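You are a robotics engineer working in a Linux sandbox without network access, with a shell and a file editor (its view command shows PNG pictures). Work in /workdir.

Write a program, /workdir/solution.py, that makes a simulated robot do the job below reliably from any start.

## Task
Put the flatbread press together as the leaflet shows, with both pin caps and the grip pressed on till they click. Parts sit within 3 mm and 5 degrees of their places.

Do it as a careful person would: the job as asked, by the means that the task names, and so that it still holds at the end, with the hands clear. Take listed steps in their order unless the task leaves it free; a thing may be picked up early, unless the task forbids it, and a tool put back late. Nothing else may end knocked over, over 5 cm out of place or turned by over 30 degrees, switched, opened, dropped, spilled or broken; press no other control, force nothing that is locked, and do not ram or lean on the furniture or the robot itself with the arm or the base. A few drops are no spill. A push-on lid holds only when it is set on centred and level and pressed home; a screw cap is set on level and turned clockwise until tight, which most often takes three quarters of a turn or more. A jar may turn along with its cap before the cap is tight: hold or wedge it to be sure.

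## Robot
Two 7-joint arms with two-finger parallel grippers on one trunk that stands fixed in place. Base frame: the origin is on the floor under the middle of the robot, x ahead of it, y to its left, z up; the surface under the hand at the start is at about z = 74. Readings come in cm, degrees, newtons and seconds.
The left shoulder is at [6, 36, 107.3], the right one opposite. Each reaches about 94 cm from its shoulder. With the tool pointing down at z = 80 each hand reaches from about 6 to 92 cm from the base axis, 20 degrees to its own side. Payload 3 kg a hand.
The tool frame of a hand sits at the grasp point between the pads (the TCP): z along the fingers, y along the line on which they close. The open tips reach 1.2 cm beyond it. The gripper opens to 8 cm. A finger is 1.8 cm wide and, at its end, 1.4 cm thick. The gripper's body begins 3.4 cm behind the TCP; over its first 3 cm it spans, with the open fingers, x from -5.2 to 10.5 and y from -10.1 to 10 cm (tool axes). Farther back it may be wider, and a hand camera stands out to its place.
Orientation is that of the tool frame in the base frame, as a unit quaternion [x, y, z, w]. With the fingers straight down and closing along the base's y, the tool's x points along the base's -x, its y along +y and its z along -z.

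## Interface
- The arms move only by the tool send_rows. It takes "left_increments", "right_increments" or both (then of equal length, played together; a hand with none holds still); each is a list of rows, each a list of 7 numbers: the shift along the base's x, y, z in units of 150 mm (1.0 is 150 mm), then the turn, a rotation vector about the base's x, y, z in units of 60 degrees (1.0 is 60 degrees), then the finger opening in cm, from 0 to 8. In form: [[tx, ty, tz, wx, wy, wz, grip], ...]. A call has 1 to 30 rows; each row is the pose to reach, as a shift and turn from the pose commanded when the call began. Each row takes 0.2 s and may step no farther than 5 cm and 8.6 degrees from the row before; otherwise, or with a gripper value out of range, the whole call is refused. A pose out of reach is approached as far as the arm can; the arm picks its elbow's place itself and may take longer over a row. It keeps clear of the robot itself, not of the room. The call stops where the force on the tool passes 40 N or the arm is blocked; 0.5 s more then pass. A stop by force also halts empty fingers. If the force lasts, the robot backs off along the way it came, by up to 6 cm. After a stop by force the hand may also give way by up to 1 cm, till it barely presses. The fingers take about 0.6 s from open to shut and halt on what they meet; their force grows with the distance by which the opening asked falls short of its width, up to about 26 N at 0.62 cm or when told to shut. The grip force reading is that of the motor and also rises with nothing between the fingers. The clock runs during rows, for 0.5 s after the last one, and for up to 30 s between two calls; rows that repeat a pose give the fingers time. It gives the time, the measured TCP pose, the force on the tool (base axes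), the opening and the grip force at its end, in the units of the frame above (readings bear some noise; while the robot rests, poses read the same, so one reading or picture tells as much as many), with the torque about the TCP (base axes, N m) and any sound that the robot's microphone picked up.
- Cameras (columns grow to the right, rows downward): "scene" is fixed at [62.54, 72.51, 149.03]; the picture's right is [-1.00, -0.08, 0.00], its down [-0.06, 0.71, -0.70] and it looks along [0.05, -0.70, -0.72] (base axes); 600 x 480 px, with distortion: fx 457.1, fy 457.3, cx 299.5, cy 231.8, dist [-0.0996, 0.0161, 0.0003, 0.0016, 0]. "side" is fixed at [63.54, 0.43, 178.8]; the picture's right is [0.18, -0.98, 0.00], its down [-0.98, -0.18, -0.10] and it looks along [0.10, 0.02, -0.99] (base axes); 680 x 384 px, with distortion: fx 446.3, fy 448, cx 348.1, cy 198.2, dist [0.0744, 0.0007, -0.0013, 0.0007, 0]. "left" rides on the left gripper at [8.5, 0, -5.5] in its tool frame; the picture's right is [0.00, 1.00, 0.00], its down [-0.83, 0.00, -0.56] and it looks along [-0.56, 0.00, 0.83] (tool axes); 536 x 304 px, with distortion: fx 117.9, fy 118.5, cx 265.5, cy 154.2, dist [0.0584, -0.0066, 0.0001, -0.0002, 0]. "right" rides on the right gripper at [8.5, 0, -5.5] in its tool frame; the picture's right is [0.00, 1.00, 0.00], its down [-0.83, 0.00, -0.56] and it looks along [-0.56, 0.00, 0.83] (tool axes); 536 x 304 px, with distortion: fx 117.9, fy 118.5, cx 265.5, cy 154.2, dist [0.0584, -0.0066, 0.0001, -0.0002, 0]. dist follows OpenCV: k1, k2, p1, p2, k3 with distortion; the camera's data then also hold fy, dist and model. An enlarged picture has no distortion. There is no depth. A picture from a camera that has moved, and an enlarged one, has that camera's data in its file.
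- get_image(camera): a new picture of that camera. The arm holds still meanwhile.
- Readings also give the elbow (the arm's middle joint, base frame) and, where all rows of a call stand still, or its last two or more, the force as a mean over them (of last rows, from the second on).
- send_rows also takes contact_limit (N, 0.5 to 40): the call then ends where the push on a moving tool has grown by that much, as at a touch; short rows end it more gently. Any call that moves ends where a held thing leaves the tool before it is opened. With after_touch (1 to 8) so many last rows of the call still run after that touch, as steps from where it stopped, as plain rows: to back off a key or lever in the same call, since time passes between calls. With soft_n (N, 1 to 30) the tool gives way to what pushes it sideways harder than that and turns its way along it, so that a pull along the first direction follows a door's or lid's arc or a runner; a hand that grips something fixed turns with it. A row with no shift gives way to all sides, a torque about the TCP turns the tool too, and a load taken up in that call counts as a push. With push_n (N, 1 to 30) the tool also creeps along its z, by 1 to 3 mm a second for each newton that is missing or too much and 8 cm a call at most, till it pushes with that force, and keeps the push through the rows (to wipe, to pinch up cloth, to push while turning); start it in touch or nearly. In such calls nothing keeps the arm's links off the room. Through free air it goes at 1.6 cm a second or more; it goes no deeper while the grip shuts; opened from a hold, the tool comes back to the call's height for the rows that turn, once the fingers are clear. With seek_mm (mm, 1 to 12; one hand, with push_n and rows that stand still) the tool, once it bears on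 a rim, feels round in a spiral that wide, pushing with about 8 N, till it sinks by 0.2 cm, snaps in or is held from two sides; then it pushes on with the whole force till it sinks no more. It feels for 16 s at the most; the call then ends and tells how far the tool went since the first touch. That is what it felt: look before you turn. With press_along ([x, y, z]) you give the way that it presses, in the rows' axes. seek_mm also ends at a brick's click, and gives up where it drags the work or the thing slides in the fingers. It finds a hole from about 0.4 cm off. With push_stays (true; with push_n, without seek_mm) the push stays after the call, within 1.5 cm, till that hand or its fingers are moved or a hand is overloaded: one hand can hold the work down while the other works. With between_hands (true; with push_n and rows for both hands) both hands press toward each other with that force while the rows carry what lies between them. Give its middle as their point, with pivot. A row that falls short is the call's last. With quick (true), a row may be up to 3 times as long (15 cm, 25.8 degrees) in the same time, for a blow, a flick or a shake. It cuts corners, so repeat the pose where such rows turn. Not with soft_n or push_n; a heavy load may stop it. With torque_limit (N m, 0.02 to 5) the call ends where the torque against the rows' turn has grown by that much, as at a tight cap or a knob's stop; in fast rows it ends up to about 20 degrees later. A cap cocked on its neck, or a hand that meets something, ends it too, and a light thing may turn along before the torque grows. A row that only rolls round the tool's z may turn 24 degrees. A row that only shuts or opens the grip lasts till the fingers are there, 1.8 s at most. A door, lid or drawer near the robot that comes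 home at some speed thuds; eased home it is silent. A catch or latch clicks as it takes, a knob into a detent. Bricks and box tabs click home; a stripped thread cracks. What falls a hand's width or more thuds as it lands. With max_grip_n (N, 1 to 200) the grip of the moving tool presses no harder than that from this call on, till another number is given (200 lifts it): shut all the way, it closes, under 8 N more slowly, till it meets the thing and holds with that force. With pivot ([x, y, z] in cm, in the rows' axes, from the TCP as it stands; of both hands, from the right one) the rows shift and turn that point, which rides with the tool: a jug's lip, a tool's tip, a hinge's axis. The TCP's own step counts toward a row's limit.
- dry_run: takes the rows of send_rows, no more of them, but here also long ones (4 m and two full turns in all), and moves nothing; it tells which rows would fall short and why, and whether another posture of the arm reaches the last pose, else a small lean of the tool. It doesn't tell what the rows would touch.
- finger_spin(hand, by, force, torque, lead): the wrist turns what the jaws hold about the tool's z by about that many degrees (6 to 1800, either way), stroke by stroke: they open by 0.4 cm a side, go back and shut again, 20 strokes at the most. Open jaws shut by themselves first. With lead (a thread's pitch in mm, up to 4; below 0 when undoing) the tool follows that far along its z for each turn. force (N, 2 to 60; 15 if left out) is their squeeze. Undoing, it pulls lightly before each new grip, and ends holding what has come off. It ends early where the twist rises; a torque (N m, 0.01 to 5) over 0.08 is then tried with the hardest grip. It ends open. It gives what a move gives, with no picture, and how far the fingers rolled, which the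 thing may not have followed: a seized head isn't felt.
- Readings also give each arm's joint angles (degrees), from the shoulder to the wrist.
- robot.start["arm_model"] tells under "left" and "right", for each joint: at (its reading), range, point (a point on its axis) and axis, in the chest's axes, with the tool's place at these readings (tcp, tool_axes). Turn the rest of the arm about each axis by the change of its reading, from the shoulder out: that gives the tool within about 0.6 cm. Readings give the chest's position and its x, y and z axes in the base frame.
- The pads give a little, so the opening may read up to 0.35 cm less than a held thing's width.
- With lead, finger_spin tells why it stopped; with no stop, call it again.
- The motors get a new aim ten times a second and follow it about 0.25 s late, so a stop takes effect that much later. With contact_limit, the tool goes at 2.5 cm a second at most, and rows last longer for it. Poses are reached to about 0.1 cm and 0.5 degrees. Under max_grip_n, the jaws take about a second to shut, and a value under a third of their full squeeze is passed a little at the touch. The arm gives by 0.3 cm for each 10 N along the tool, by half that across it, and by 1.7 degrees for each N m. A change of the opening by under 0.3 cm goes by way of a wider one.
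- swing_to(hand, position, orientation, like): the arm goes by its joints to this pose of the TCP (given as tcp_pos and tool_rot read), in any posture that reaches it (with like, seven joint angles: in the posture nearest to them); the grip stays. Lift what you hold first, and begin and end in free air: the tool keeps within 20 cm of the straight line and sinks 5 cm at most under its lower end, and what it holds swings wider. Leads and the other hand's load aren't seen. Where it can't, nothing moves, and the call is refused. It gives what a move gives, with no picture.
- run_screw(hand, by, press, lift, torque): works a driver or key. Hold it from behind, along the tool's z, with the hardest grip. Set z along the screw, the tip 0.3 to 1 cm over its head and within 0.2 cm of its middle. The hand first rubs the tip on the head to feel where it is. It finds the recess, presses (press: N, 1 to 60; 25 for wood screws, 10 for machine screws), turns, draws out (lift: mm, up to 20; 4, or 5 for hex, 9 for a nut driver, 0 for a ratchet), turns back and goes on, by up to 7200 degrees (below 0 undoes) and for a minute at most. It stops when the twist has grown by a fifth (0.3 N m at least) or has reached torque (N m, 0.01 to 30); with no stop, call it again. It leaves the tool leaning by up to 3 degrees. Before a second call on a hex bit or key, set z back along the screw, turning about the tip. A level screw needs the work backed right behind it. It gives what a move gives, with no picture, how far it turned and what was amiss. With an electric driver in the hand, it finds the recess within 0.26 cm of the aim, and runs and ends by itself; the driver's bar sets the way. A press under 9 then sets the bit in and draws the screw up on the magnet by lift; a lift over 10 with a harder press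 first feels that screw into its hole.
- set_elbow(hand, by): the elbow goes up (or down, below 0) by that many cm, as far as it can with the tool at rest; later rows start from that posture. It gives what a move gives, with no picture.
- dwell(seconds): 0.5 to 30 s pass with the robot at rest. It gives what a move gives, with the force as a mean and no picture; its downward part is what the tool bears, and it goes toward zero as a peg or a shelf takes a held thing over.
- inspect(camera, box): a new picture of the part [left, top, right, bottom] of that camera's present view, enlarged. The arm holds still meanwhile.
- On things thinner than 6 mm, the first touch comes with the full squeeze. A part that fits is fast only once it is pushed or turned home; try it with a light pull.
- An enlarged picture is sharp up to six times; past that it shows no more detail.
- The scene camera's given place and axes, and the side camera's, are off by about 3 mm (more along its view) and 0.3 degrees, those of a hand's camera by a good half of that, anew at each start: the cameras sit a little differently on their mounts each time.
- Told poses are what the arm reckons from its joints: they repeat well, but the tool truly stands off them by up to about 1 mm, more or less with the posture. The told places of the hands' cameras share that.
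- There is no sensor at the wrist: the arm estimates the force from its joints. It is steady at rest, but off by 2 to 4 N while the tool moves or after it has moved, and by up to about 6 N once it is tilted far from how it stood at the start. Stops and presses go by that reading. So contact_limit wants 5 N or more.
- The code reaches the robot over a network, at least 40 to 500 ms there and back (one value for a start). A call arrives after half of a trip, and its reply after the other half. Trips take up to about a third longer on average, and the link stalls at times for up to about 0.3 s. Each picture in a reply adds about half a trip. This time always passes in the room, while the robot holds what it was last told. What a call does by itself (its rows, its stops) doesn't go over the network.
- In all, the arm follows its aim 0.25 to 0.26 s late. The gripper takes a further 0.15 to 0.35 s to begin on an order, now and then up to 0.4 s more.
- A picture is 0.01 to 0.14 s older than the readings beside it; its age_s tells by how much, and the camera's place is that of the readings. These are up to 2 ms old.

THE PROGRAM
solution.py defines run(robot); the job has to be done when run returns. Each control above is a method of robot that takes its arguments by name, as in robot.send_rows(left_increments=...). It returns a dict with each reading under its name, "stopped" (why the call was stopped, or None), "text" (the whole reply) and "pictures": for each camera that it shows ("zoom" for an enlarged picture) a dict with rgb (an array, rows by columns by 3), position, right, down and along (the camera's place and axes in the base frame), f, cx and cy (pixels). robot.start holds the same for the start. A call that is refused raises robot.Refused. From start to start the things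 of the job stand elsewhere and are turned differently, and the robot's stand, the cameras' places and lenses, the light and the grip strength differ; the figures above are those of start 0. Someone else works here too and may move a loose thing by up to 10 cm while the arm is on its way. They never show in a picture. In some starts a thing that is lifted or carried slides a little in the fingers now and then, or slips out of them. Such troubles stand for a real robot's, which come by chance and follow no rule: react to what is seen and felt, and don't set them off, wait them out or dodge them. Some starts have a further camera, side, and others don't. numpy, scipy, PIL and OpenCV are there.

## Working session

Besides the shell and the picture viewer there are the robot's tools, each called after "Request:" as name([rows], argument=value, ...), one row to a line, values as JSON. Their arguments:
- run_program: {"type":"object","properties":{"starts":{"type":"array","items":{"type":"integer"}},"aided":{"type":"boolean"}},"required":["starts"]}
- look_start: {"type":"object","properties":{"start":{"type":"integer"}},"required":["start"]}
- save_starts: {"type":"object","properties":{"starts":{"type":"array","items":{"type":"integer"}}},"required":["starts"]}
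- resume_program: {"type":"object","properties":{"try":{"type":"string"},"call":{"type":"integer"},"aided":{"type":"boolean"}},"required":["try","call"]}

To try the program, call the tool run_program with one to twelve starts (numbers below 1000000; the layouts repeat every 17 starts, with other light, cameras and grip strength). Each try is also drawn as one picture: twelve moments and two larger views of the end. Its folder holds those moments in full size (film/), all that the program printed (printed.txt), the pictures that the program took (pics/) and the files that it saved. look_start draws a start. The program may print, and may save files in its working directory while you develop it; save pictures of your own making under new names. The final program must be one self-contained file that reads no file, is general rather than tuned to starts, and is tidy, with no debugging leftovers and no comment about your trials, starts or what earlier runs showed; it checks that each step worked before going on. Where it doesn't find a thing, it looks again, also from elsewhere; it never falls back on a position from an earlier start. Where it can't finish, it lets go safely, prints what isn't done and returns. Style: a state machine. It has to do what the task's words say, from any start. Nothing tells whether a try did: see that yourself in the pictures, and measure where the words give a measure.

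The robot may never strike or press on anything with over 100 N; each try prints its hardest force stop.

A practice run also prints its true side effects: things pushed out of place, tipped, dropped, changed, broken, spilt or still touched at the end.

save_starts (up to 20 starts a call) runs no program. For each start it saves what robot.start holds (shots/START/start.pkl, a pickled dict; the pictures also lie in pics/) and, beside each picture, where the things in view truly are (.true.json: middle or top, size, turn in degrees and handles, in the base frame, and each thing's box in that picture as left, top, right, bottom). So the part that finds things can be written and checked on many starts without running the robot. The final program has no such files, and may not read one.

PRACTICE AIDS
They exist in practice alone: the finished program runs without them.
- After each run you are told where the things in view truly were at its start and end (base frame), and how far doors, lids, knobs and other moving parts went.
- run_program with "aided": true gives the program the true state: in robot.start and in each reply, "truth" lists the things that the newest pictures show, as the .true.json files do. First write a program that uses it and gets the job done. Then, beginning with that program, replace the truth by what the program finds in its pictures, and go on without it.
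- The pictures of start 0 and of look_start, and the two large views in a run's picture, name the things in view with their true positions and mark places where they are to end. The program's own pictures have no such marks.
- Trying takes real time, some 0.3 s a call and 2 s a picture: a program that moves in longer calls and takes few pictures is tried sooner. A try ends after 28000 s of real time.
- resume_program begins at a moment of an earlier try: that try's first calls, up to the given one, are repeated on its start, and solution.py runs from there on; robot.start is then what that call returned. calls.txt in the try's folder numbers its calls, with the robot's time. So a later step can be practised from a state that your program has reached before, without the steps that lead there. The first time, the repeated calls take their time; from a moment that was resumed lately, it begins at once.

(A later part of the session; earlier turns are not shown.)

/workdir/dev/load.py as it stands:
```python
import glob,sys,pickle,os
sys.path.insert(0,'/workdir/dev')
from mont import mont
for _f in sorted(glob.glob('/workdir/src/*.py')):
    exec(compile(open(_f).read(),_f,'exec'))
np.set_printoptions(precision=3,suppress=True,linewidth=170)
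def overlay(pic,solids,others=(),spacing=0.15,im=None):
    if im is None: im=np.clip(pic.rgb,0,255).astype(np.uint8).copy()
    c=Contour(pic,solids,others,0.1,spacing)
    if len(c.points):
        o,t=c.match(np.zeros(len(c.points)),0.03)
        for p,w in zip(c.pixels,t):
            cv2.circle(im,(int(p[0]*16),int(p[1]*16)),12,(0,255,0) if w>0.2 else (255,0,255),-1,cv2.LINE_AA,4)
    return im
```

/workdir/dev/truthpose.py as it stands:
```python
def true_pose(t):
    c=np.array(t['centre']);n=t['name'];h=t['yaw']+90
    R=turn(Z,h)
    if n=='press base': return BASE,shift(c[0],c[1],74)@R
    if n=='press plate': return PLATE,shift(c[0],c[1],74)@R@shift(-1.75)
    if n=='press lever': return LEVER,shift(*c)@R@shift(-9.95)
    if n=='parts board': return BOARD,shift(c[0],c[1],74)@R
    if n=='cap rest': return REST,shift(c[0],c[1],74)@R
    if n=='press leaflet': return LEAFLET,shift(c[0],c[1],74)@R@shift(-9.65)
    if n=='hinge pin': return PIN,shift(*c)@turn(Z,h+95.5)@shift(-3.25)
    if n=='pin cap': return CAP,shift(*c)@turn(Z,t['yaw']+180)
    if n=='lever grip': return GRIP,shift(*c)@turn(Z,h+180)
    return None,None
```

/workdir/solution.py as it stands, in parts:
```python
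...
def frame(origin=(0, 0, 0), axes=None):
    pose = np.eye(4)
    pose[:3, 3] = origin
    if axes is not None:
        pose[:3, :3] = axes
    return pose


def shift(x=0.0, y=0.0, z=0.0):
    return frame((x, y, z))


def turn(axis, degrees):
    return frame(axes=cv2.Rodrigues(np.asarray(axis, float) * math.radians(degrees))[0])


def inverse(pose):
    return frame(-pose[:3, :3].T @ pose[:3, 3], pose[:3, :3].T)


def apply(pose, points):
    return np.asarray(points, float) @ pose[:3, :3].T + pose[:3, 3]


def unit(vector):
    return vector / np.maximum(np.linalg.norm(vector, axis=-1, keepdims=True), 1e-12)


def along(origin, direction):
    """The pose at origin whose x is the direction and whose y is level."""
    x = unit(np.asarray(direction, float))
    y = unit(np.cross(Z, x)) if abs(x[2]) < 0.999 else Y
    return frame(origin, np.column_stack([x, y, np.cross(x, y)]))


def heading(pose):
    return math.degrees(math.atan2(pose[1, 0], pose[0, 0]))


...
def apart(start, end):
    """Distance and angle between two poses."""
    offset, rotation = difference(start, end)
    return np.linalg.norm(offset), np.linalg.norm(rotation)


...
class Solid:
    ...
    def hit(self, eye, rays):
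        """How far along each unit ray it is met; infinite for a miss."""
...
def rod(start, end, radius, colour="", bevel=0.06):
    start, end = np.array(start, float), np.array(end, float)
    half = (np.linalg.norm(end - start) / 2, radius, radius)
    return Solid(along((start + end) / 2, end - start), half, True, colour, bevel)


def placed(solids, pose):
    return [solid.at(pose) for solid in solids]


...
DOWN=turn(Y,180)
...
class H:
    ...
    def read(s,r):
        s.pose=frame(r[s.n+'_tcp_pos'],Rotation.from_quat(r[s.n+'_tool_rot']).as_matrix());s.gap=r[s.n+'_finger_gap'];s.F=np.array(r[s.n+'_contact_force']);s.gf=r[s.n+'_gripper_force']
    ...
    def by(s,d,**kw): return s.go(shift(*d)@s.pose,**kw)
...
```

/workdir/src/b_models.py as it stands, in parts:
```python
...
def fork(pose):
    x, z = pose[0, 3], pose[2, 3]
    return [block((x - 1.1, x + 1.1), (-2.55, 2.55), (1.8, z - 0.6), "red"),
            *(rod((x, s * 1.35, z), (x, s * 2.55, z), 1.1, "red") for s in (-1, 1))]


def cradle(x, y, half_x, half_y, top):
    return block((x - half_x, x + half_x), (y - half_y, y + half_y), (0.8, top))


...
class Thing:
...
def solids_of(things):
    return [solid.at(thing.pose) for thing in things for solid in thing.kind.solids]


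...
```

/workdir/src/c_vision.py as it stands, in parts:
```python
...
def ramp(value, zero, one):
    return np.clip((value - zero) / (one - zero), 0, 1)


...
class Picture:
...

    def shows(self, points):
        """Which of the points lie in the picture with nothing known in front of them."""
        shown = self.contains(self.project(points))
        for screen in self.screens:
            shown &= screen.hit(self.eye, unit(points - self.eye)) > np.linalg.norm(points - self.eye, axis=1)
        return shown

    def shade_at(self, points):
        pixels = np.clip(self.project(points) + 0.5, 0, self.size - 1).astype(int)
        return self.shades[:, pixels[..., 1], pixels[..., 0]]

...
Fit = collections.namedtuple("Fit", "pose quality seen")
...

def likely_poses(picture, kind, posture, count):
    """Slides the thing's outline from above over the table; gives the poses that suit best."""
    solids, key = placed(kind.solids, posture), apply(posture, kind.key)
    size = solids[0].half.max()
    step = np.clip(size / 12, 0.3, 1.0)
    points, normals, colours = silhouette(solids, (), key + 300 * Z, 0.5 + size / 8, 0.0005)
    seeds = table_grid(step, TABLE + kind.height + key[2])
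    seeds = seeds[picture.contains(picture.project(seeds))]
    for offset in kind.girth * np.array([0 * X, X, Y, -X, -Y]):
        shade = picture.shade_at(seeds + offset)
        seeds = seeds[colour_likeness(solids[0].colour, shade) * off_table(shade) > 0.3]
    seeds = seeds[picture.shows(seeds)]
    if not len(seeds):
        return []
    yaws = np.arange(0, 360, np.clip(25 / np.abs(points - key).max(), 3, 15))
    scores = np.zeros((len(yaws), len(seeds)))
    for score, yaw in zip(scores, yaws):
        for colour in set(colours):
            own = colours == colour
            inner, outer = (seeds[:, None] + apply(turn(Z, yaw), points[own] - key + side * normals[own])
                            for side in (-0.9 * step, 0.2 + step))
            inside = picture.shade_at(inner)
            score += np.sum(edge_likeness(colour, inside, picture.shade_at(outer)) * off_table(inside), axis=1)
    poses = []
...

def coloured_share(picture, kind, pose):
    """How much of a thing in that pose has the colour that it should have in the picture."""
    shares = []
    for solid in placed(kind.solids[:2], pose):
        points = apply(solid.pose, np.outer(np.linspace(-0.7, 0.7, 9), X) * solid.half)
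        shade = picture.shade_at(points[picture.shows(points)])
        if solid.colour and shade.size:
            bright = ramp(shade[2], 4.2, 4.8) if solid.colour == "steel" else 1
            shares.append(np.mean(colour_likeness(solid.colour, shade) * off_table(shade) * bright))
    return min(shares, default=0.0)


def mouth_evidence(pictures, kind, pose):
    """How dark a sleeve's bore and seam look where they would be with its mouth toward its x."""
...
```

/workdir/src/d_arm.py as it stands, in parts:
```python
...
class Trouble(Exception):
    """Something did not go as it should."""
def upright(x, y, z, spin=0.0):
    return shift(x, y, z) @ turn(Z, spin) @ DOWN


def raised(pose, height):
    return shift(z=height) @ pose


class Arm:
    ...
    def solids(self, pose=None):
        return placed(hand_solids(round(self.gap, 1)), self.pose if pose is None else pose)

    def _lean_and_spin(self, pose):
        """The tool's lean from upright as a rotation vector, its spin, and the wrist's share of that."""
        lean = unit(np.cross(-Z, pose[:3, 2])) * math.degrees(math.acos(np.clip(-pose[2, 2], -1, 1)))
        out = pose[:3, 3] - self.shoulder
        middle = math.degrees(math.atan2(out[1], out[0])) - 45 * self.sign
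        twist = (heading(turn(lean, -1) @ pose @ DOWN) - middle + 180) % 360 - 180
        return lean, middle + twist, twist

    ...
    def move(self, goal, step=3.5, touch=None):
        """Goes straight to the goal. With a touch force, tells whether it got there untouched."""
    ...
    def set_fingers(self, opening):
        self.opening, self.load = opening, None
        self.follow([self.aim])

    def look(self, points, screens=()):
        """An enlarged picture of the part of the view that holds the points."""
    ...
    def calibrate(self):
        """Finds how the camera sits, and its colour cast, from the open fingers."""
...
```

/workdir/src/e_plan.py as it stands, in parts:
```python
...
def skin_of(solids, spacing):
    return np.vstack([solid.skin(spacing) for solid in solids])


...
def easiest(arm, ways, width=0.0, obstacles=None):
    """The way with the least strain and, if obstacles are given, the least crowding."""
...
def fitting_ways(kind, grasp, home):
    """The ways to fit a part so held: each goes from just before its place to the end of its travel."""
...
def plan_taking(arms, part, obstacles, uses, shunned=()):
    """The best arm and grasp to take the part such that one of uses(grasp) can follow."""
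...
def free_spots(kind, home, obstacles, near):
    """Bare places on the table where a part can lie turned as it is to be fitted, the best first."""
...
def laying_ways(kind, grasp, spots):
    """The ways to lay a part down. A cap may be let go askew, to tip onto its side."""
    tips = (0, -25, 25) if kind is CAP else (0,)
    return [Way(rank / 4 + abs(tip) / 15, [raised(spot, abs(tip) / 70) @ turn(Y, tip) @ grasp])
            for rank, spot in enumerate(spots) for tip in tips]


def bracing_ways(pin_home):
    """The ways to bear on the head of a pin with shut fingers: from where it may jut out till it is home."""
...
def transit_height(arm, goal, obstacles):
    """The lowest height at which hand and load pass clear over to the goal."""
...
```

```bash
cd /workdir && python3 - <<'EOF'
s=open('src/c_vision.py').read()
s=s.replace('def likely_poses(picture, kind, posture, count):','def likely_poses(picture, kind, posture, count, known=()):')
s=s.replace('''    seeds = seeds[picture.shows(seeds)]
''','''    seeds = seeds[picture.shows(seeds)]
    for solid in known:
        if solid.colour == solids[0].colour:
            seeds = seeds[np.isinf(solid.hit(picture.eye, unit(seeds - picture.eye)))]
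''')
s+='''

def fit_lying(pictures, kind, guess, others):
    """Fits a thing that lies about near the guess; the quality also counts its colour."""
    spread = (1, 1, 0, 0, 0, 10)
    if kind.holds:
        spread = (1, 1, 1, 0, 6, 10) if kind.stroke else (1, 1, 1, 3 * (kind is PLATE), 3, 10)
    spacing = 0.15 + kind.solids[0].half.max() / 30
    fit = fit_pose(pictures, kind.solids, guess, spread, others, 1.2, spacing)
    again = fit_pose(pictures, kind.solids, fit.pose, spread, others, 0.5, spacing)
    share = max(coloured_share(picture, kind, again.pose, others) for picture in pictures)
    return again._replace(quality=again.quality * ramp(share, 0.1, 0.5) * ramp(again.seen / spacing, 8, 25))


def seek(pictures, kind, others, known):
    """The best fit of a thing of that kind anywhere in the pictures, apart from the known solids."""
    postures = [frame()] + [shift(z=z) for z in (-1.2, 2) if kind.holds and kind.height + z > 0]
    if kind is CAP:
        postures += [posture @ turn(Y, -90) for posture in postures]
    best = Fit(None, 0.0, 0.0)
    for posture, picture in itertools.product(postures, pictures):
        if best.quality < 0.88:
            guesses = likely_poses(picture, kind, posture, 6, known)
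            fits = (fit_lying(pictures, kind, guess, others) for guess in guesses)
            best = max([best, *fits], key=lambda fit: fit.quality)
    return best
'''
s=s.replace('''def coloured_share(picture, kind, pose):''','''def coloured_share(picture, kind, pose, others):''').replace('''        points = apply(solid.pose, np.outer(np.linspace(-0.7, 0.7, 9), X) * solid.half)
        shade = picture.shade_at(points[picture.shows(points)])
''','''        points = apply(solid.pose, np.array(list(itertools.product((-0.45, 0, 0.45), repeat=3))) * solid.half)
        shade = picture.shade_at(points[picture.shows(points, others)])
''').replace('def shows(self, points):','def shows(self, points, others=()):').replace('for screen in self.screens:\n            shown','for screen in (*self.screens, *others):\n            shown')
open('src/c_vision.py','w').write(s)
EOF
cat > src/f_job.py <<'EOF'
# ---------------------------------------------------------------- the job

HOVER = TABLE + 11
GOOD_FIT = 0.6
SURVEY_PLACES = (((70, 24), (70, -16)), ((62, 8), (63, -30)), ((72, 38), (71, -1)))
SIDESTEPS = ((0, 0), (0, 0), (1, 1), (-1, -1), (1, -1), (-1, 1), (2, 0), (-2, 0), (0, 2), (0, -2))
MOST_TROUBLES = 10


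def around(solids, margin):
    """Points that enclose the solids with a margin."""
    points = skin_of(solids, 3.0)
    return np.vstack([points + margin * offset for offset in (X, Y, -X, -Y)])


def hovering(tool):
    """The pose drawn back along the fingers till it is above everything on the table."""
    return tool @ shift(z=min((HOVER - tool[2, 3]) / tool[2, 2], -6))


class Assembly:
    """The state machine. Each state is a method that returns the next one."""

    def __init__(self, robot):
        self.robot = robot
        self.left, self.right = self.arms = [Arm(robot, side) for side in ("left", "right")]
        self.arm = self.left
        self.base = self.part = self.plan = self.way = None
        self.fitted, self.loose, self.shunned, self.views = [], [], [], []
        self.calibrated, self.idle_forces = set(), {}
        self.troubles = self.misses = self.relays = 0
        self.lost_track = False

    def run(self):
        state = self.survey
        while state:
            try:
                state = state()
            except (Trouble, self.robot.Refused) as trouble:
                print(f"Trouble: {trouble}.")
                self.troubles += 1
                if state == self.give_up:
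                    return
                state = self.recover if self.troubles < MOST_TROUBLES else self.give_up

    # ------------------------------------------------------------ what is known

    @property
    def step(self):
        return STEPS[len(self.fitted)]

    def fitted_part(self, kind):
        return [part for part in self.fitted if part.kind is kind][-1]

    def home(self):
        if self.step.kind is GRIP:
            return self.fitted_part(LEVER).pose @ GRIP_HOME
        return self.base.pose @ self.step.home

    def others(self, *left_out):
        """The solids of all known things but the part in work and those left out."""
        things = (self.base, *self.fitted, *self.loose)
        return solids_of(thing for thing in things if thing not in (None, self.part, *left_out))

    def other_arm(self, arm):
        return self.right if arm is self.left else self.left

    def shortfall(self):
        """How far the part is short of its place along its way there; infinite if it is off that way."""
        kind, offset = self.part.kind, inverse(self.home()) @ self.part.pose
        if kind.stroke:
            lined_up = math.hypot(*offset[1:3, 3]) < 0.5 and offset[0, 0] > 0.97 and offset[0, 3] < 0.6
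            return -offset[0, 3] if lined_up else math.inf
        hinge = kind.solids[1].pose
        distance, angle = apart(hinge, offset @ hinge)
        return 0.0 if distance < 0.45 and angle < 4 else math.inf

    def plan_part(self, part):
        """How to take a part so as to fit it, or else so as to lay it down for a better grasp."""
        self.part, kind, home = part, part.kind, self.home()
        obstacles = self.others()
        plan = plan_taking(self.arms, part, obstacles, lambda grasp: fitting_ways(kind, grasp, home), self.shunned)
        if plan:
            return plan
        spots = self.relay_spots()
        plan = plan_taking(self.arms, part, obstacles, lambda grasp: laying_ways(kind, grasp, spots), self.shunned)
        return plan and plan._replace(cost=plan.cost + 10)

    def relay_spots(self):
        near = self.part.pose[:3, 3] if self.part.kind is PLATE else (60, 0, TABLE)
        return free_spots(self.part.kind, self.home(), self.others(), near)

    # ------------------------------------------------------------ moving and measuring

    def travel(self, arm, goal):
        """Goes up, across and down to the goal."""
        obstacles = self.others() + self.other_arm(arm).solids()
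        if self.part and not self.arm.load:
            obstacles += solids_of([self.part])
        height = transit_height(arm, goal, obstacles)
        for pose in [raised(end, max(height - end[2, 3], 0)) for end in (arm.aim, goal)] + [goal]:
            if max(apart(arm.aim, pose)) > 0.5:
                arm.move(pose)

    def send_away(self, arm):
        if apart(arm.aim, arm.park)[0] > 2:
            self.travel(arm, arm.park)

    def draw_back(self, arm):
        """Lets go of anything between the fingers and backs out along them."""
        if arm.gap > 0.5:
            arm.set_fingers(min(8.0, max(arm.opening, arm.gap + FINGER_ROOM * (arm.opening == 0))))
        if arm.aim[2, 3] < HOVER - 1:
            arm.move(hovering(arm.aim), 2.0)

    def two_views(self, hover, solids):
        """Pictures of the solids from beside the hovering pose and from the pose itself."""
        arm = self.arm
        across = unit(hover[:3, 1] * (1, 1, 0))
        across *= 7 if across @ (arm.shoulder - hover[:3, 3]) > 0 else -7
        pictures = []
        for pose in (frame(across) @ hover, hover):
            self.travel(arm, pose)
            if arm.opening < 8:
                arm.set_fingers(8.0)
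            pictures.append(arm.look(around(solids, 2.5)))
        return pictures

    def measure_part(self, pictures):
        kind, others = self.part.kind, self.others()
        fit = fit_lying(pictures, kind, self.part.pose, others)
        if fit.quality < 0.8:
            fit = max(fit, seek(pictures, kind, others, self.others(self.base)), key=lambda f: f.quality)
        if fit.quality < GOOD_FIT:
            self.lost_track = True
            raise Trouble(f"the {kind.name} is not where it was last seen")
        poses = [along(fit.pose[:3, 3], fit.pose[:3, 0]) if kind.stroke else fit.pose]
        if kind.seam:
            poses.append(poses[0] @ turn(Z, 180))
            poses.sort(key=lambda pose: -mouth_evidence(pictures, kind, pose))
        self.part.pose = poses[0]

    def measure_load(self, picture):
        """Finds how the part sits in the fingers; tells whether it was found."""
        arm, load = self.arm, self.arm.load
        best = Fit(None, 0.0, 0.0)
        for sag in (0, 7, -7, 15, -15, 24, -24, 35, -35):
            fit = fit_pose([picture], load.kind.solids, arm.pose @ turn(Y, sag) @ load.pose,
                           (0.1, 0.05, 0.1, 0, 1.5, 0.5), self.others(), spacing=0.15)
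            if fit.quality > best.quality + 0.1:
                best = fit
            if best.quality > 0.8:
                break
        if best.quality > 0.45:
            load.pose = inverse(arm.pose) @ best.pose
        return best.quality > 0.45

    def measure_press(self, pictures):
        """Finds the base anew; the fitted parts go along with it."""
        fit = fit_pose(pictures, BASE.solids, self.base.pose, (0.3, 0.3, 0.03, 0, 0, 2), self.others(self.base))
        if fit.quality < 0.45:
            self.lost_track = True
            raise Trouble("the base is not where it was last seen")
        change = fit.pose @ inverse(self.base.pose)
        for thing in (self.base, *self.fitted):
            thing.pose = change @ thing.pose

    def measure_hinged(self, pictures, kind):
        """Finds how a pinned part has swung aside within the play of its hinge."""
        part = self.fitted_part(kind)
        fit = fit_pose(pictures, kind.solids, part.pose, (0.03, 0.1, 0.02, 0, 0.1, 1.5), self.others(part))
        if fit.quality > 0.45:
            part.pose = fit.pose

    def look_past_load(self, points):
        """A picture in which the held part is measured and then counted as standing in the way."""
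        arm = self.arm
        load = placed(solids_of([arm.load]), arm.pose)
        picture = arm.look(np.vstack([points, around(load[-2:], 0.8)]), self.other_arm(arm).solids())
        found = self.measure_load(picture)
        picture.screens += placed(solids_of([arm.load]), arm.pose)
        return picture, found

    def pull_off(self):
        """Draws the held part back along its axis, lightly; tells whether it came."""
        arm = self.arm
        start = arm.aim
        gone = (inverse(self.home()) @ start @ arm.load.pose)[0, 3] + self.part.kind.stroke
        if arm.move(frame(-(gone + 0.7) * self.home()[:3, 0]) @ start, 0.2, touch=8):
            return True
        if apart(start, arm.pose)[0] > 0.7:
            raise Trouble(f"the {self.part.kind.name} sticks")
        arm.move(start)
        return False

    def heard_click(self):
        return any("snap" in sound or "click" in sound for arm in self.arms for sound in arm.sounds)

    # ------------------------------------------------------------ states

    def survey(self):
        """Looks over the table, from further places if need be, till the base and a part are seen."""
        free = [arm for arm in self.arms if not arm.load]
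        if self.arm.load:
            self.send_away(self.arm)
        for places in SURVEY_PLACES:
            pictures = []
            for arm in sorted(free, key=lambda a: a.sign * (a.aim[1, 3] - places[a is self.right][1])):
                x, y = places[arm is self.right]
                self.travel(arm, upright(x, y, TABLE + 30) @ turn(Y, 10))
                arm.set_fingers(8.0)
                if arm not in self.calibrated and arm.calibrate():
                    self.calibrated.add(arm)
                pictures.append(arm.look([(50, y - 25, TABLE), (50, y + 25, TABLE), (104, y, TABLE + 4)]))
            if self.calibrated.issuperset(free) and self.recognise(pictures):
                self.lost_track = False
                return self.carry if self.arm.load else self.choose
        raise Trouble("the base or the next part is not to be seen")

    def recognise(self, pictures):
        """Finds all things anew; tells whether the base and the next part are among them."""
        fit = seek(pictures, BASE, (), ())
        if fit.quality < 0.4:
            return False
        for part in self.fitted:
            part.pose = fit.pose @ inverse(self.base.pose) @ part.pose
        self.base, self.loose = Thing(BASE, fit.pose), []
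        held = bool(self.arm.load)
        self.part = self.part if held else None
        parts = sorted((step.kind for step in STEPS[len(self.fitted) + held:]), key=lambda kind: kind is PIN)
        for kind in (LEAFLET, BOARD, *parts, REST):
            fit = seek(pictures, kind, self.others(), self.others(self.base))
            if fit.quality > GOOD_FIT:
                self.loose.append(Thing(kind, fit.pose))
            if fit.quality > GOOD_FIT and kind is LEAFLET:
                for picture in pictures:
                    picture.screens += solids_of(self.loose[-1:])
        return held or not parts or any(thing.kind is self.step.kind for thing in self.loose)

    def choose(self):
        """Picks out the part for the next step."""
        if len(self.fitted) == len(STEPS):
            return self.true_up
        parts = [thing for thing in self.loose if thing.kind is self.step.kind]
        if not parts:
            return self.survey
        for part in parts:
            if part.kind.seam and part.pose[:3, 0] @ self.home()[:3, 0] < 0:
                part.pose = part.pose @ turn(Z, 180)
        plans = [(plan, part) for part in parts for plan in [self.plan_part(part)] if plan]
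        if not plans:
            self.lost_track = True
            raise Trouble(f"no {self.step.kind.name} lies where a hand can take it")
        self.plan, self.part = min(plans, key=lambda entry: entry[0].cost)
        return self.approach

    def approach(self):
        """Goes over the part and measures it from close by."""
        for _ in range(3):
            self.arm, hover = self.plan.arm, hovering(self.plan.tool)
            self.send_away(self.other_arm(self.arm))
            self.measure_part(self.two_views(hover, solids_of([self.part])))
            if not self.part.kind.seam and self.shortfall() < 3.5:
                return self.accept
            self.plan = self.plan_part(self.part)
            if not self.plan:
                raise Trouble(f"the {self.part.kind.name} lies where no hand can take it")
            if self.plan.arm is self.arm and apart(hover, hovering(self.plan.tool))[1] < 40:
                return self.pick
        raise Trouble(f"the {self.part.kind.name} does not look the same twice")

    def pick(self):
        """Takes the part, a little higher each time the fingers also catch its cradle."""
        arm, tool, kind = self.arm, self.plan.tool, self.part.kind
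        arm.opening = kind.width + FINGER_ROOM
        arm.move(hovering(tool))
        if not arm.move(tool, 0.5, touch=8):
            self.shunned.append(tool)
            raise Trouble(f"the hand met something on its way down to the {kind.name}")
        arm.set_fingers(0.0)
        for _ in range(3):
            if kind.width + 0.1 < arm.gap < kind.width + 0.6:
                arm.set_fingers(kind.width + FINGER_ROOM)
                arm.move(arm.aim @ shift(z=-0.12))
                arm.set_fingers(0.0)
        if abs(arm.gap - kind.width) > 0.15:
            self.shunned.append(tool)
            raise Trouble(f"the fingers closed to {arm.gap} cm, which is not the {kind.name}")
        arm.load = Thing(kind, inverse(arm.aim) @ tool @ inverse(self.plan.grasp))
        if self.shortfall() < kind.stroke and not self.pull_off():
            return self.release
        arm.move(raised(arm.aim, 3.5), 1.0)
        self.misses = 0
        return self.carry

    def carry(self):
        """Brings the part over its place and measures the press from there."""
        arm, kind = self.arm, self.part.kind
        self.send_away(self.other_arm(arm))
        _, found = self.look_past_load(around(placed(solids_of([arm.load]), arm.pose), 1.5))
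        self.way = easiest(arm, fitting_ways(kind, inverse(arm.load.pose), self.home()), kind.width, self.others())
        if not found or not self.way.poses:
            return self.lay_down
        self.travel(arm, raised(self.way.poses[0], 6 if kind.stroke else 4))
        self.views = [self.look_past_load(around(solids_of([self.base]), 0.5))[0]]
        self.measure_press(self.views)
        return self.brace if kind is CAP else self.line_up

    def lay_down(self):
        """Lays the part on the table, to take it again in a better way."""
        arm, kind = self.arm, self.part.kind
        way = easiest(arm, laying_ways(kind, inverse(arm.load.pose), self.relay_spots()), kind.width, self.others())
        tool = way.poses[0] if way.poses else self.plan.tool
        self.travel(arm, raised(tool, 3))
        arm.move(raised(tool, -0.05), 0.3, touch=7)
        self.part.pose = arm.pose @ arm.load.pose
        self.draw_back(arm)
        self.relays += 1
        self.plan = self.plan_part(self.part)
        if self.relays > 3 or not self.plan:
            raise Trouble(f"no grasp was found in which the {kind.name} can be fitted")
        return self.approach

    def brace(self):
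        """Pushes the pin home with the other hand's shut fingers, which stay against its head."""
        helper, pin = self.other_arm(self.arm), self.fitted_part(PIN)
        home = self.base.pose @ STEPS[len(self.fitted) - 1].home
        hand = [solid for pose in (self.arm.aim, *self.way.poses) for solid in self.arm.solids(pose)]
        way = easiest(helper, bracing_ways(home), 0.0, self.others(pin) + placed(PIN.solids, home) + hand)
        if not way.poses:
            raise Trouble("the head of the pin is out of reach")
        start, end = way.poses
        self.travel(helper, raised(start, 7))
        helper.set_fingers(0.0)
        if not helper.move(start, 0.5, touch=8):
            raise Trouble("the hand met something on its way down behind the pin")
        self.idle_forces[helper] = helper.force
        helper.move(frame(0.35 * home[:3, 0]) @ end, 0.25, touch=9)
        if (end[:3, 3] - helper.pose[:3, 3]) @ home[:3, 0] > 0.3:
            raise Trouble("the pin does not go home")
        pin.pose = home
        return self.line_up

    def line_up(self):
        """Measures the held part and its place in one picture and sets the one before the other."""
        arm, kind = self.arm, self.part.kind
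        if self.misses == len(SIDESTEPS):
            raise Trouble(f"the {kind.name} does not go into its place")
        arm.move(raised(self.way.poses[0], 2.0 if kind.stroke else 0.4), 1.5)
        joint = apply(self.home(), kind.solids[-1 if kind.stroke else 1].pose[:3, 3])
        picture, _ = self.look_past_load(around([rod(joint, joint + Z, 1)], 2.5))
        self.measure_press(self.views + [picture])
        if kind is GRIP:
            self.measure_hinged(self.views + [picture], LEVER)
        ways = fitting_ways(kind, inverse(arm.load.pose), self.home())
        self.way = easiest(arm, (Way(cost + apart(arm.aim, poses[0])[1], poses) for cost, poses in ways))
        if not self.way.poses or apart(arm.aim, self.way.poses[0])[1] > 6:
            raise Trouble(f"the {kind.name} has shifted in the fingers")
        return self.slide_on if kind.stroke else self.seat

    def seat(self):
        """Lowers the plate or the lever till its hinge lies in the fork."""
        aside = frame(0.1 * SIDESTEPS[self.misses][0] * self.home()[:3, 1])
        above, down = (aside @ pose for pose in self.way.poses)
        self.arm.move(above)
        self.arm.move(raised(down, -0.2), 0.25, touch=6)
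        if self.arm.pose[2, 3] < down[2, 3] + 0.5:
            return self.release
        self.misses += 1
        return self.line_up

    def slide_on(self):
        """Slides a pin into its bore, or a cap or the grip onto its end."""
        arm, home, (start, end) = self.arm, self.home(), self.way.poses
        for each in self.arms:
            each.sounds.clear()
        arm.move(frame(0.18 * home[:3, 1:3] @ SIDESTEPS[self.misses]) @ start, 1.0)
        self.idle_forces[arm] = arm.force
        arm.move(end, 0.25, touch=9)
        if apart(arm.pose, end)[0] < 0.6:
            return self.release if self.part.kind is PIN else self.press
        if not self.pull_off():
            return self.release
        self.misses += 1
        return self.line_up

    def press(self):
        """Presses a cap or the grip on till it clicks; at a cap both hands push alike."""
        axis = self.home()[:3, 0]
        ways = {self.arm: axis}
        if self.part.kind is CAP:
            ways[self.other_arm(self.arm)] = -axis
        for _ in range(30):
            pushes = {arm: (self.idle_forces[arm] - arm.force) @ way for arm, way in ways.items()}
            if self.heard_click():
                return self.release
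            if max(pushes.values()) > 28 or apart(self.arm.pose, self.way.poses[1])[0] > 0.8:
                break
            arm = min(pushes, key=pushes.get)
            arm.move(frame(0.08 * ways[arm]) @ arm.aim)
        for arm, way in ways.items():
            arm.move(frame(-0.015 * pushes[arm] * way) @ arm.aim)
        if not self.pull_off():
            return self.release
        raise Trouble(f"the {self.part.kind.name} did not click on")

    def release(self):
        self.part.pose = self.arm.pose @ self.arm.load.pose
        self.draw_back(self.other_arm(self.arm))
        self.draw_back(self.arm)
        self.send_away(self.other_arm(self.arm))
        return self.check

    def check(self):
        """Looks whether the part sits in its place."""
        kind = self.part.kind
        pictures = self.two_views(self.arm.aim, solids_of([self.part]) + placed(kind.solids, self.home() @ shift(3)))
        self.measure_part(pictures)
        for picture in pictures:
            picture.screens += solids_of([self.part])
        self.measure_press(pictures)
        if self.shortfall() > (3.5 if kind is PIN else 0.6):
            raise Trouble(f"the {kind.name} does not sit in its place")
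        return self.accept

    def accept(self):
        print(f"The {self.step.name} is in place.")
        self.loose = [thing for thing in self.loose if thing is not self.part]
        self.fitted.append(self.part)
        self.part, self.shunned = None, []
        self.troubles = self.relays = 0
        return self.choose

    def true_up(self):
        """Looks at the whole press, and pinches plate and lever into line if they lie askew."""
        pinch = self.base.pose @ shift(1.5, 0, 6.1)
        ways = [Way(0.0, [pinch @ turn(Y, lean) @ turn(Z, spin) @ DOWN]) for lean in (0, -10) for spin in (0, 180)]
        options = {arm: easiest(arm, ways, LEVER.width, self.others()) for arm in self.arms}
        arm = self.arm = min(options, key=lambda each: options[each].cost)
        self.send_away(self.other_arm(arm))
        for tool in options[arm].poses * 3:
            pictures = self.two_views(raised(tool, 10), solids_of([self.base]))
            self.measure_press(pictures)
            for kind in (PLATE, LEVER):
                self.measure_hinged(pictures, kind)
            ends = (self.fitted_part(PLATE).pose, self.fitted_part(LEVER).pose @ GRIP_HOME)
            if all(abs((inverse(self.base.pose) @ end)[1, 3]) < 0.15 for end in ends):
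                break
            arm.set_fingers(LEVER.width + 2 * FINGER_ROOM)
            middle = (inverse(self.base.pose) @ tool)[1, 3] * self.base.pose[:3, 1]
            if arm.move(frame(-middle) @ tool, 0.5, touch=8):
                arm.set_fingers(0.0)
            self.draw_back(arm)
        return self.finish

    def finish(self):
        for arm in self.arms:
            self.send_away(arm)
        print("The press is put together.")

    def recover(self):
        """Gets the hands clear after a trouble and takes the step up again."""
        arm = self.arm
        self.draw_back(self.other_arm(arm))
        if arm.load and arm.gap > arm.load.kind.width - 0.5:
            self.part.pose = arm.pose @ arm.load.pose
            if self.shortfall() < self.part.kind.stroke:
                return self.release
            arm.move(raised(arm.aim, max(HOVER - arm.aim[2, 3], 0)))
            if self.misses == len(SIDESTEPS):
                return self.lay_down
            return self.survey if self.lost_track else self.carry
        if arm.load:
            self.lost_track |= apart(arm.pose, self.part.pose)[0] > 12
            arm.set_fingers(FINGER_ROOM)
        self.draw_back(arm)
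        return self.survey if self.lost_track or not self.base else self.choose

    def give_up(self):
        """Says what is not done, sets down what is held and gets the hands clear."""
        print("Not done:", ", ".join(step.name for step in STEPS[len(self.fitted):]) or "the last look at the press")
        self.draw_back(self.other_arm(self.arm))
        if self.arm.load and self.shortfall() >= self.part.kind.stroke:
            self.travel(self.arm, raised(self.plan.tool, 3))
            self.arm.move(self.plan.tool, 0.3, touch=7)
        self.draw_back(self.arm)
        for arm in self.arms:
            self.send_away(arm)


def run(robot):
    Assembly(robot).run()
EOF
cat > dev/debug.py <<'EOF'


# ================= development instrumentation (not in the final file)
import pickle as _pk, time as _tm, sys as _sys
np.set_printoptions(precision=2, suppress=True, linewidth=200)
_S = dict(n=0, truth=[], t=0.0, calls=0)
exec(_TRUTH_SRC)
def _err(kind, pose):
    best = None
    for t in _S['truth']:
        k, T = true_pose(t)
        if k is kind:
            off = {PIN: 3.25, LEVER: 9.95, GRIP: -0.2}.get(k, 0)
            c = apply(pose, (1.75, 0, 2) if k is PLATE else (0, 0, 3.85) if k is BASE else (9.65, 0, 13.3) if k is LEAFLET else (off, 0, {BOARD: 1.45, REST: 1.05}.get(k, 0)))
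            e = c - t['centre']
            if best is None or np.linalg.norm(e) < np.linalg.norm(best[0]): best = (e, t)
    return ' ERR %s (%s,%s)' % (best[0], best[1]['yaw'], best[1]['tilt']) if best else ''
def _ps(T): return '%s h%.1f p%.1f' % (T[:3, 3], heading(T), math.degrees(math.asin(np.clip(T[2, 0], -1, 1))))
class _Robot:
    def __init__(s, r): s._r = r; s.Refused = r.Refused; s.start = r.start
    def __getattr__(s, name):
        def call(**kw):
            r = getattr(s._r, name)(**kw); _S['calls'] += 1
            _S['t'] = r.get('t', _S['t'])
            if name == 'inspect':
                _S['truth'] = r.get('truth') or []; _S['data'] = r['pictures']['zoom']
            if name == 'send_rows':
                side = [k for k in kw if 'incr' in k][0].split('_')[0]
                x = [l[:110] for l in r['text'].split('\n') if not l.startswith(('left_', 'right_', 'chest', 't:', 'left joints', 'right joints', 'stops so'))]
                x = ['TOUCH' if 'as was asked' in l else l for l in x]
                if x or 'contact_limit' in kw or _S.get('state') == 'press':
                    print('      #%d' % _S['calls'], side[0], r[side + '_tcp_pos'], 'F', r[side + '_contact_force'], 'gap', r[side + '_finger_gap'], r[side + '_gripper_force'], x or '')
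                elif kw[side + '_increments'][-1][-1] == 0 and _S.get('state') == 'pick':
                    print('      #%d' % _S['calls'], side[0], r[side + '_tcp_pos'], 'gap', r[side + '_finger_gap'], r[side + '_gripper_force'])
            return r
        return call
_look = Arm.look
def _look2(self, points, screens=()):
    p = _look(self, points, screens); _S['n'] += 1; p.n = _S['n']
    d = dict(_S['data']); cv2.imwrite('v%03d.png' % p.n, d.pop('rgb')[..., ::-1])
    job = _S['job']
    world = [(t.kind.name, t.pose, t is job.part) for t in (job.base, *job.fitted, *job.loose) if t]
    _pk.dump(dict(data=d, pose=p.pose, tool=self.pose, gap=self.gap, gains=self.gains, truth=_S['truth'], side=self.side, state=_S.get('state'), world=world,
                  part=job.part and (job.part.kind.name, job.part.pose), load=self.load and (self.load.kind.name, self.load.pose), other=(job.other_arm(self).pose, job.other_arm(self).gap)), open('v%03d.pkl' % p.n, 'wb'))
    return p
Arm.look = _look2
_fit_pose = fit_pose
def fit_pose(*a, **k):
    f = _fit_pose(*a, **k); _S.setdefault('fits', []).append(f); return f
_fit_lying = fit_lying
def fit_lying(*a, **k):
    f = _fit_lying(*a, **k); _S['fits'][-2:] = [f]; return f
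_seek = seek
def seek(pictures, kind, others, known):
    f = _seek(pictures, kind, others, known)
    print('    seek', [p.n for p in pictures], kind.name, 'q%.2f' % f.quality, f.pose is not None and _ps(f.pose) + _err(kind, f.pose)); return f
def _wrap(name, show):
    old = getattr(Assembly, name)
    def new(self, *a):
        _S['fits'] = []
        try: return old(self, *a)
        finally:
            b = max(_S['fits'], key=lambda f: f.quality)
            print('   ', name[8:], 'v%d' % _S['n'], 'q%.2f/%.0f' % (b.quality, b.seen), show(self, *a))
    setattr(Assembly, name, new)
def _show_part(s, pics):
    k, T = s.part.kind, s.part.pose
    return k.name + ' ' + _ps(T) + _err(k, T) + (' mouth %.2f/%.2f' % (mouth_evidence(pics, k, T), mouth_evidence(pics, k, T @ turn(Z, 180))) if k.seam else '')
_wrap('measure_part', _show_part)
_wrap('measure_load', lambda s, p: 'off ' + _ps(s.plan.grasp @ s.arm.load.pose) + _err(s.part.kind, s.arm.pose @ s.arm.load.pose))
_wrap('measure_press', lambda s, p: _ps(s.base.pose) + _err(BASE, s.base.pose))
_wrap('measure_hinged', lambda s, p, k: k.name + ' ' + _ps(inverse(s.base.pose) @ s.fitted_part(k).pose) + _err(k, s.fitted_part(k).pose))
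def _state(name):
    old = getattr(Assembly, name)
    def new(self):
        _S['state'] = name; _S['job'] = self
        extra = ''
        if name == 'pick': l, sp, _ = self.arm._lean_and_spin(self.plan.tool); extra = '%s cost %.1f lean %s spin %.0f' % (self.arm.side, self.plan.cost, l[:2].round(), sp)
        print('[%.0fs #%d] %s' % (_S['t'], _S['calls'], name), extra)
        return old(self)
    setattr(Assembly, name, new)
for _n in 'survey approach pick carry lay_down brace line_up seat slide_on press release check true_up recover give_up'.split(): _state(_n)
def run(robot):
    t0 = _tm.time(); c0 = _tm.process_time()
    Assembly(_Robot(robot)).run()
    print('real %.0fs cpu %.0fs pictures %d' % (_tm.time() - t0, _tm.process_time() - c0, _S['n']))
EOF
cat > dev/build.py <<'EOF'
import glob,sys
parts=[open(f).read().rstrip('\n') for f in sorted(glob.glob('/workdir/src/*.py'))]
s='\n\n\n'.join(parts)+'\n'
if 'final' not in sys.argv:
    s+='_TRUTH_SRC=%r\n'%open('/workdir/dev/truthpose.py').read()+open('/workdir/dev/debug.py').read()
    for f in sys.argv[1:]: s+=open(f).read()
open('/workdir/solution.py','w').write(s);compile(s,'solution.py','exec');print(len(s.split('\n')),'lines')
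EOF
python3 dev/build.py
```

```text
1416 lines
```

Request:
run_program(starts=[7], aided=true)

```text
start 7: the program ran to its end; ended at 312 s after 208 calls; force stops 0; side effects: none; picture: runs/012_start7/film.png
truly, at the start (base frame, cm): press plate middle [66.6, 28.5, 76.0], turned -3.0 degrees; press lever middle [69.6, -13.6, 77.0], turned -77.0 degrees; hinge pin middle [70.4, -25.7, 77.0], turned -82.0 degrees; hinge pin middle [63.1, -27.4, 77.0], turned -82.0 degrees; pin cap middle [81.3, 19.5, 76.6], turned 90.0 degrees; pin cap middle [81.2, 26.5, 76.6], turned 90.0 degrees; lever grip middle [78.9, -21.7, 77.0], turned -77.0 degrees; parts board middle [71.1, -20.9, 75.5], turned -77.0 degrees; press base middle [72.0, 3.5, 77.8], turned -90.0 degrees; cap rest middle [81.3, 23.0, 75.1], turned -90.0 degrees
truly, at the end (base frame, cm): press plate middle [66.6, 28.5, 76.0], turned -3.0 degrees; press lever middle [69.6, -13.6, 77.0], turned -77.0 degrees; hinge pin middle [70.4, -25.7, 77.0], turned -82.0 degrees; hinge pin middle [63.1, -27.4, 77.0], turned -82.0 degrees; pin cap middle [81.3, 19.5, 76.6], turned 90.0 degrees; pin cap middle [81.2, 26.5, 76.6], turned 90.0 degrees; lever grip middle [78.9, -21.7, 77.0], turned -77.0 degrees; parts board middle [71.1, -20.9, 75.5], turned -77.0 degrees; cap rest middle [81.3, 23.0, 75.1], turned -90.0 degrees; press base middle [72.0, 3.5, 77.8], turned -90.0 degrees
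[2s #4] survey 
    seek [2, 4] base q0.00 False
    seek [5, 6] base q0.00 False
    seek [7, 8] base q0.00 False
Trouble: the base or the next part is not to be seen.
[29s #24] recover 
[34s #26] survey 
    seek [9, 10] base q0.00 False
    seek [11, 12] base q0.00 False
    seek [13, 14] base q0.00 False
Trouble: the base or the next part is not to be seen.
[61s #44] recover 
[66s #46] survey 
    seek [15, 16] base q0.00 False
    seek [17, 18] base q0.00 False
    seek [19, 20] base q0.00 False
Trouble: the base or the next part is not to be seen.
[91s #64] recover 
[96s #66] survey 
    seek [21, 22] base q0.00 False
    seek [23, 24] base q0.00 False
    seek [25, 26] base q0.00 False
Trouble: the base or the next part is not to be seen.
[120s #84] recover 
[125s #86] survey 
    seek [27, 28] base q0.00 False
    seek [29, 30] base q0.00 False
    seek [31, 32] base q0.00 False
Trouble: the base or the next part is not to be seen.
[150s #104] recover 
[155s #106] survey 
    seek [33, 34] base q0.00 False
    seek [35, 36] base q0.00 False
    seek [37, 38] base q0.00 False
Trouble: the base or the next part is not to be seen.
[182s #124] recover 
[187s #126] survey 
    seek [39, 40] base q0.00 False
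    seek [41, 42] base q0.00 False
    seek [43, 44] base q0.00 False
Trouble: the base or the next part is not to be seen.
[211s #144] recover 
[216s #146] survey 
    seek [45, 46] base q0.00 False
    seek [47, 48] base q0.00 False
    seek [49, 50] base q0.00 False
Trouble: the base or the next part is not to be seen.
[241s #164] recover 
[246s #166] survey 
    seek [51, 52] base q0.00 False
    seek [53, 54] base q0.00 False
    seek [55, 56] base q0.00 False
Trouble: the base or the next part is not to be seen.
[272s #184] recover 
[277s #186] survey 
    seek [57, 58] base q0.00 False
    seek [59, 60] base q0.00 False
    seek [61, 62] base q0.00 False
Trouble: the base or the next part is not to be seen.
[302s #204] give_up 
Not done: plate, plate's pin, plate's pin cap, lever, lever's pin, lever's pin cap, grip
real 262s cpu 90s pictures 62
```

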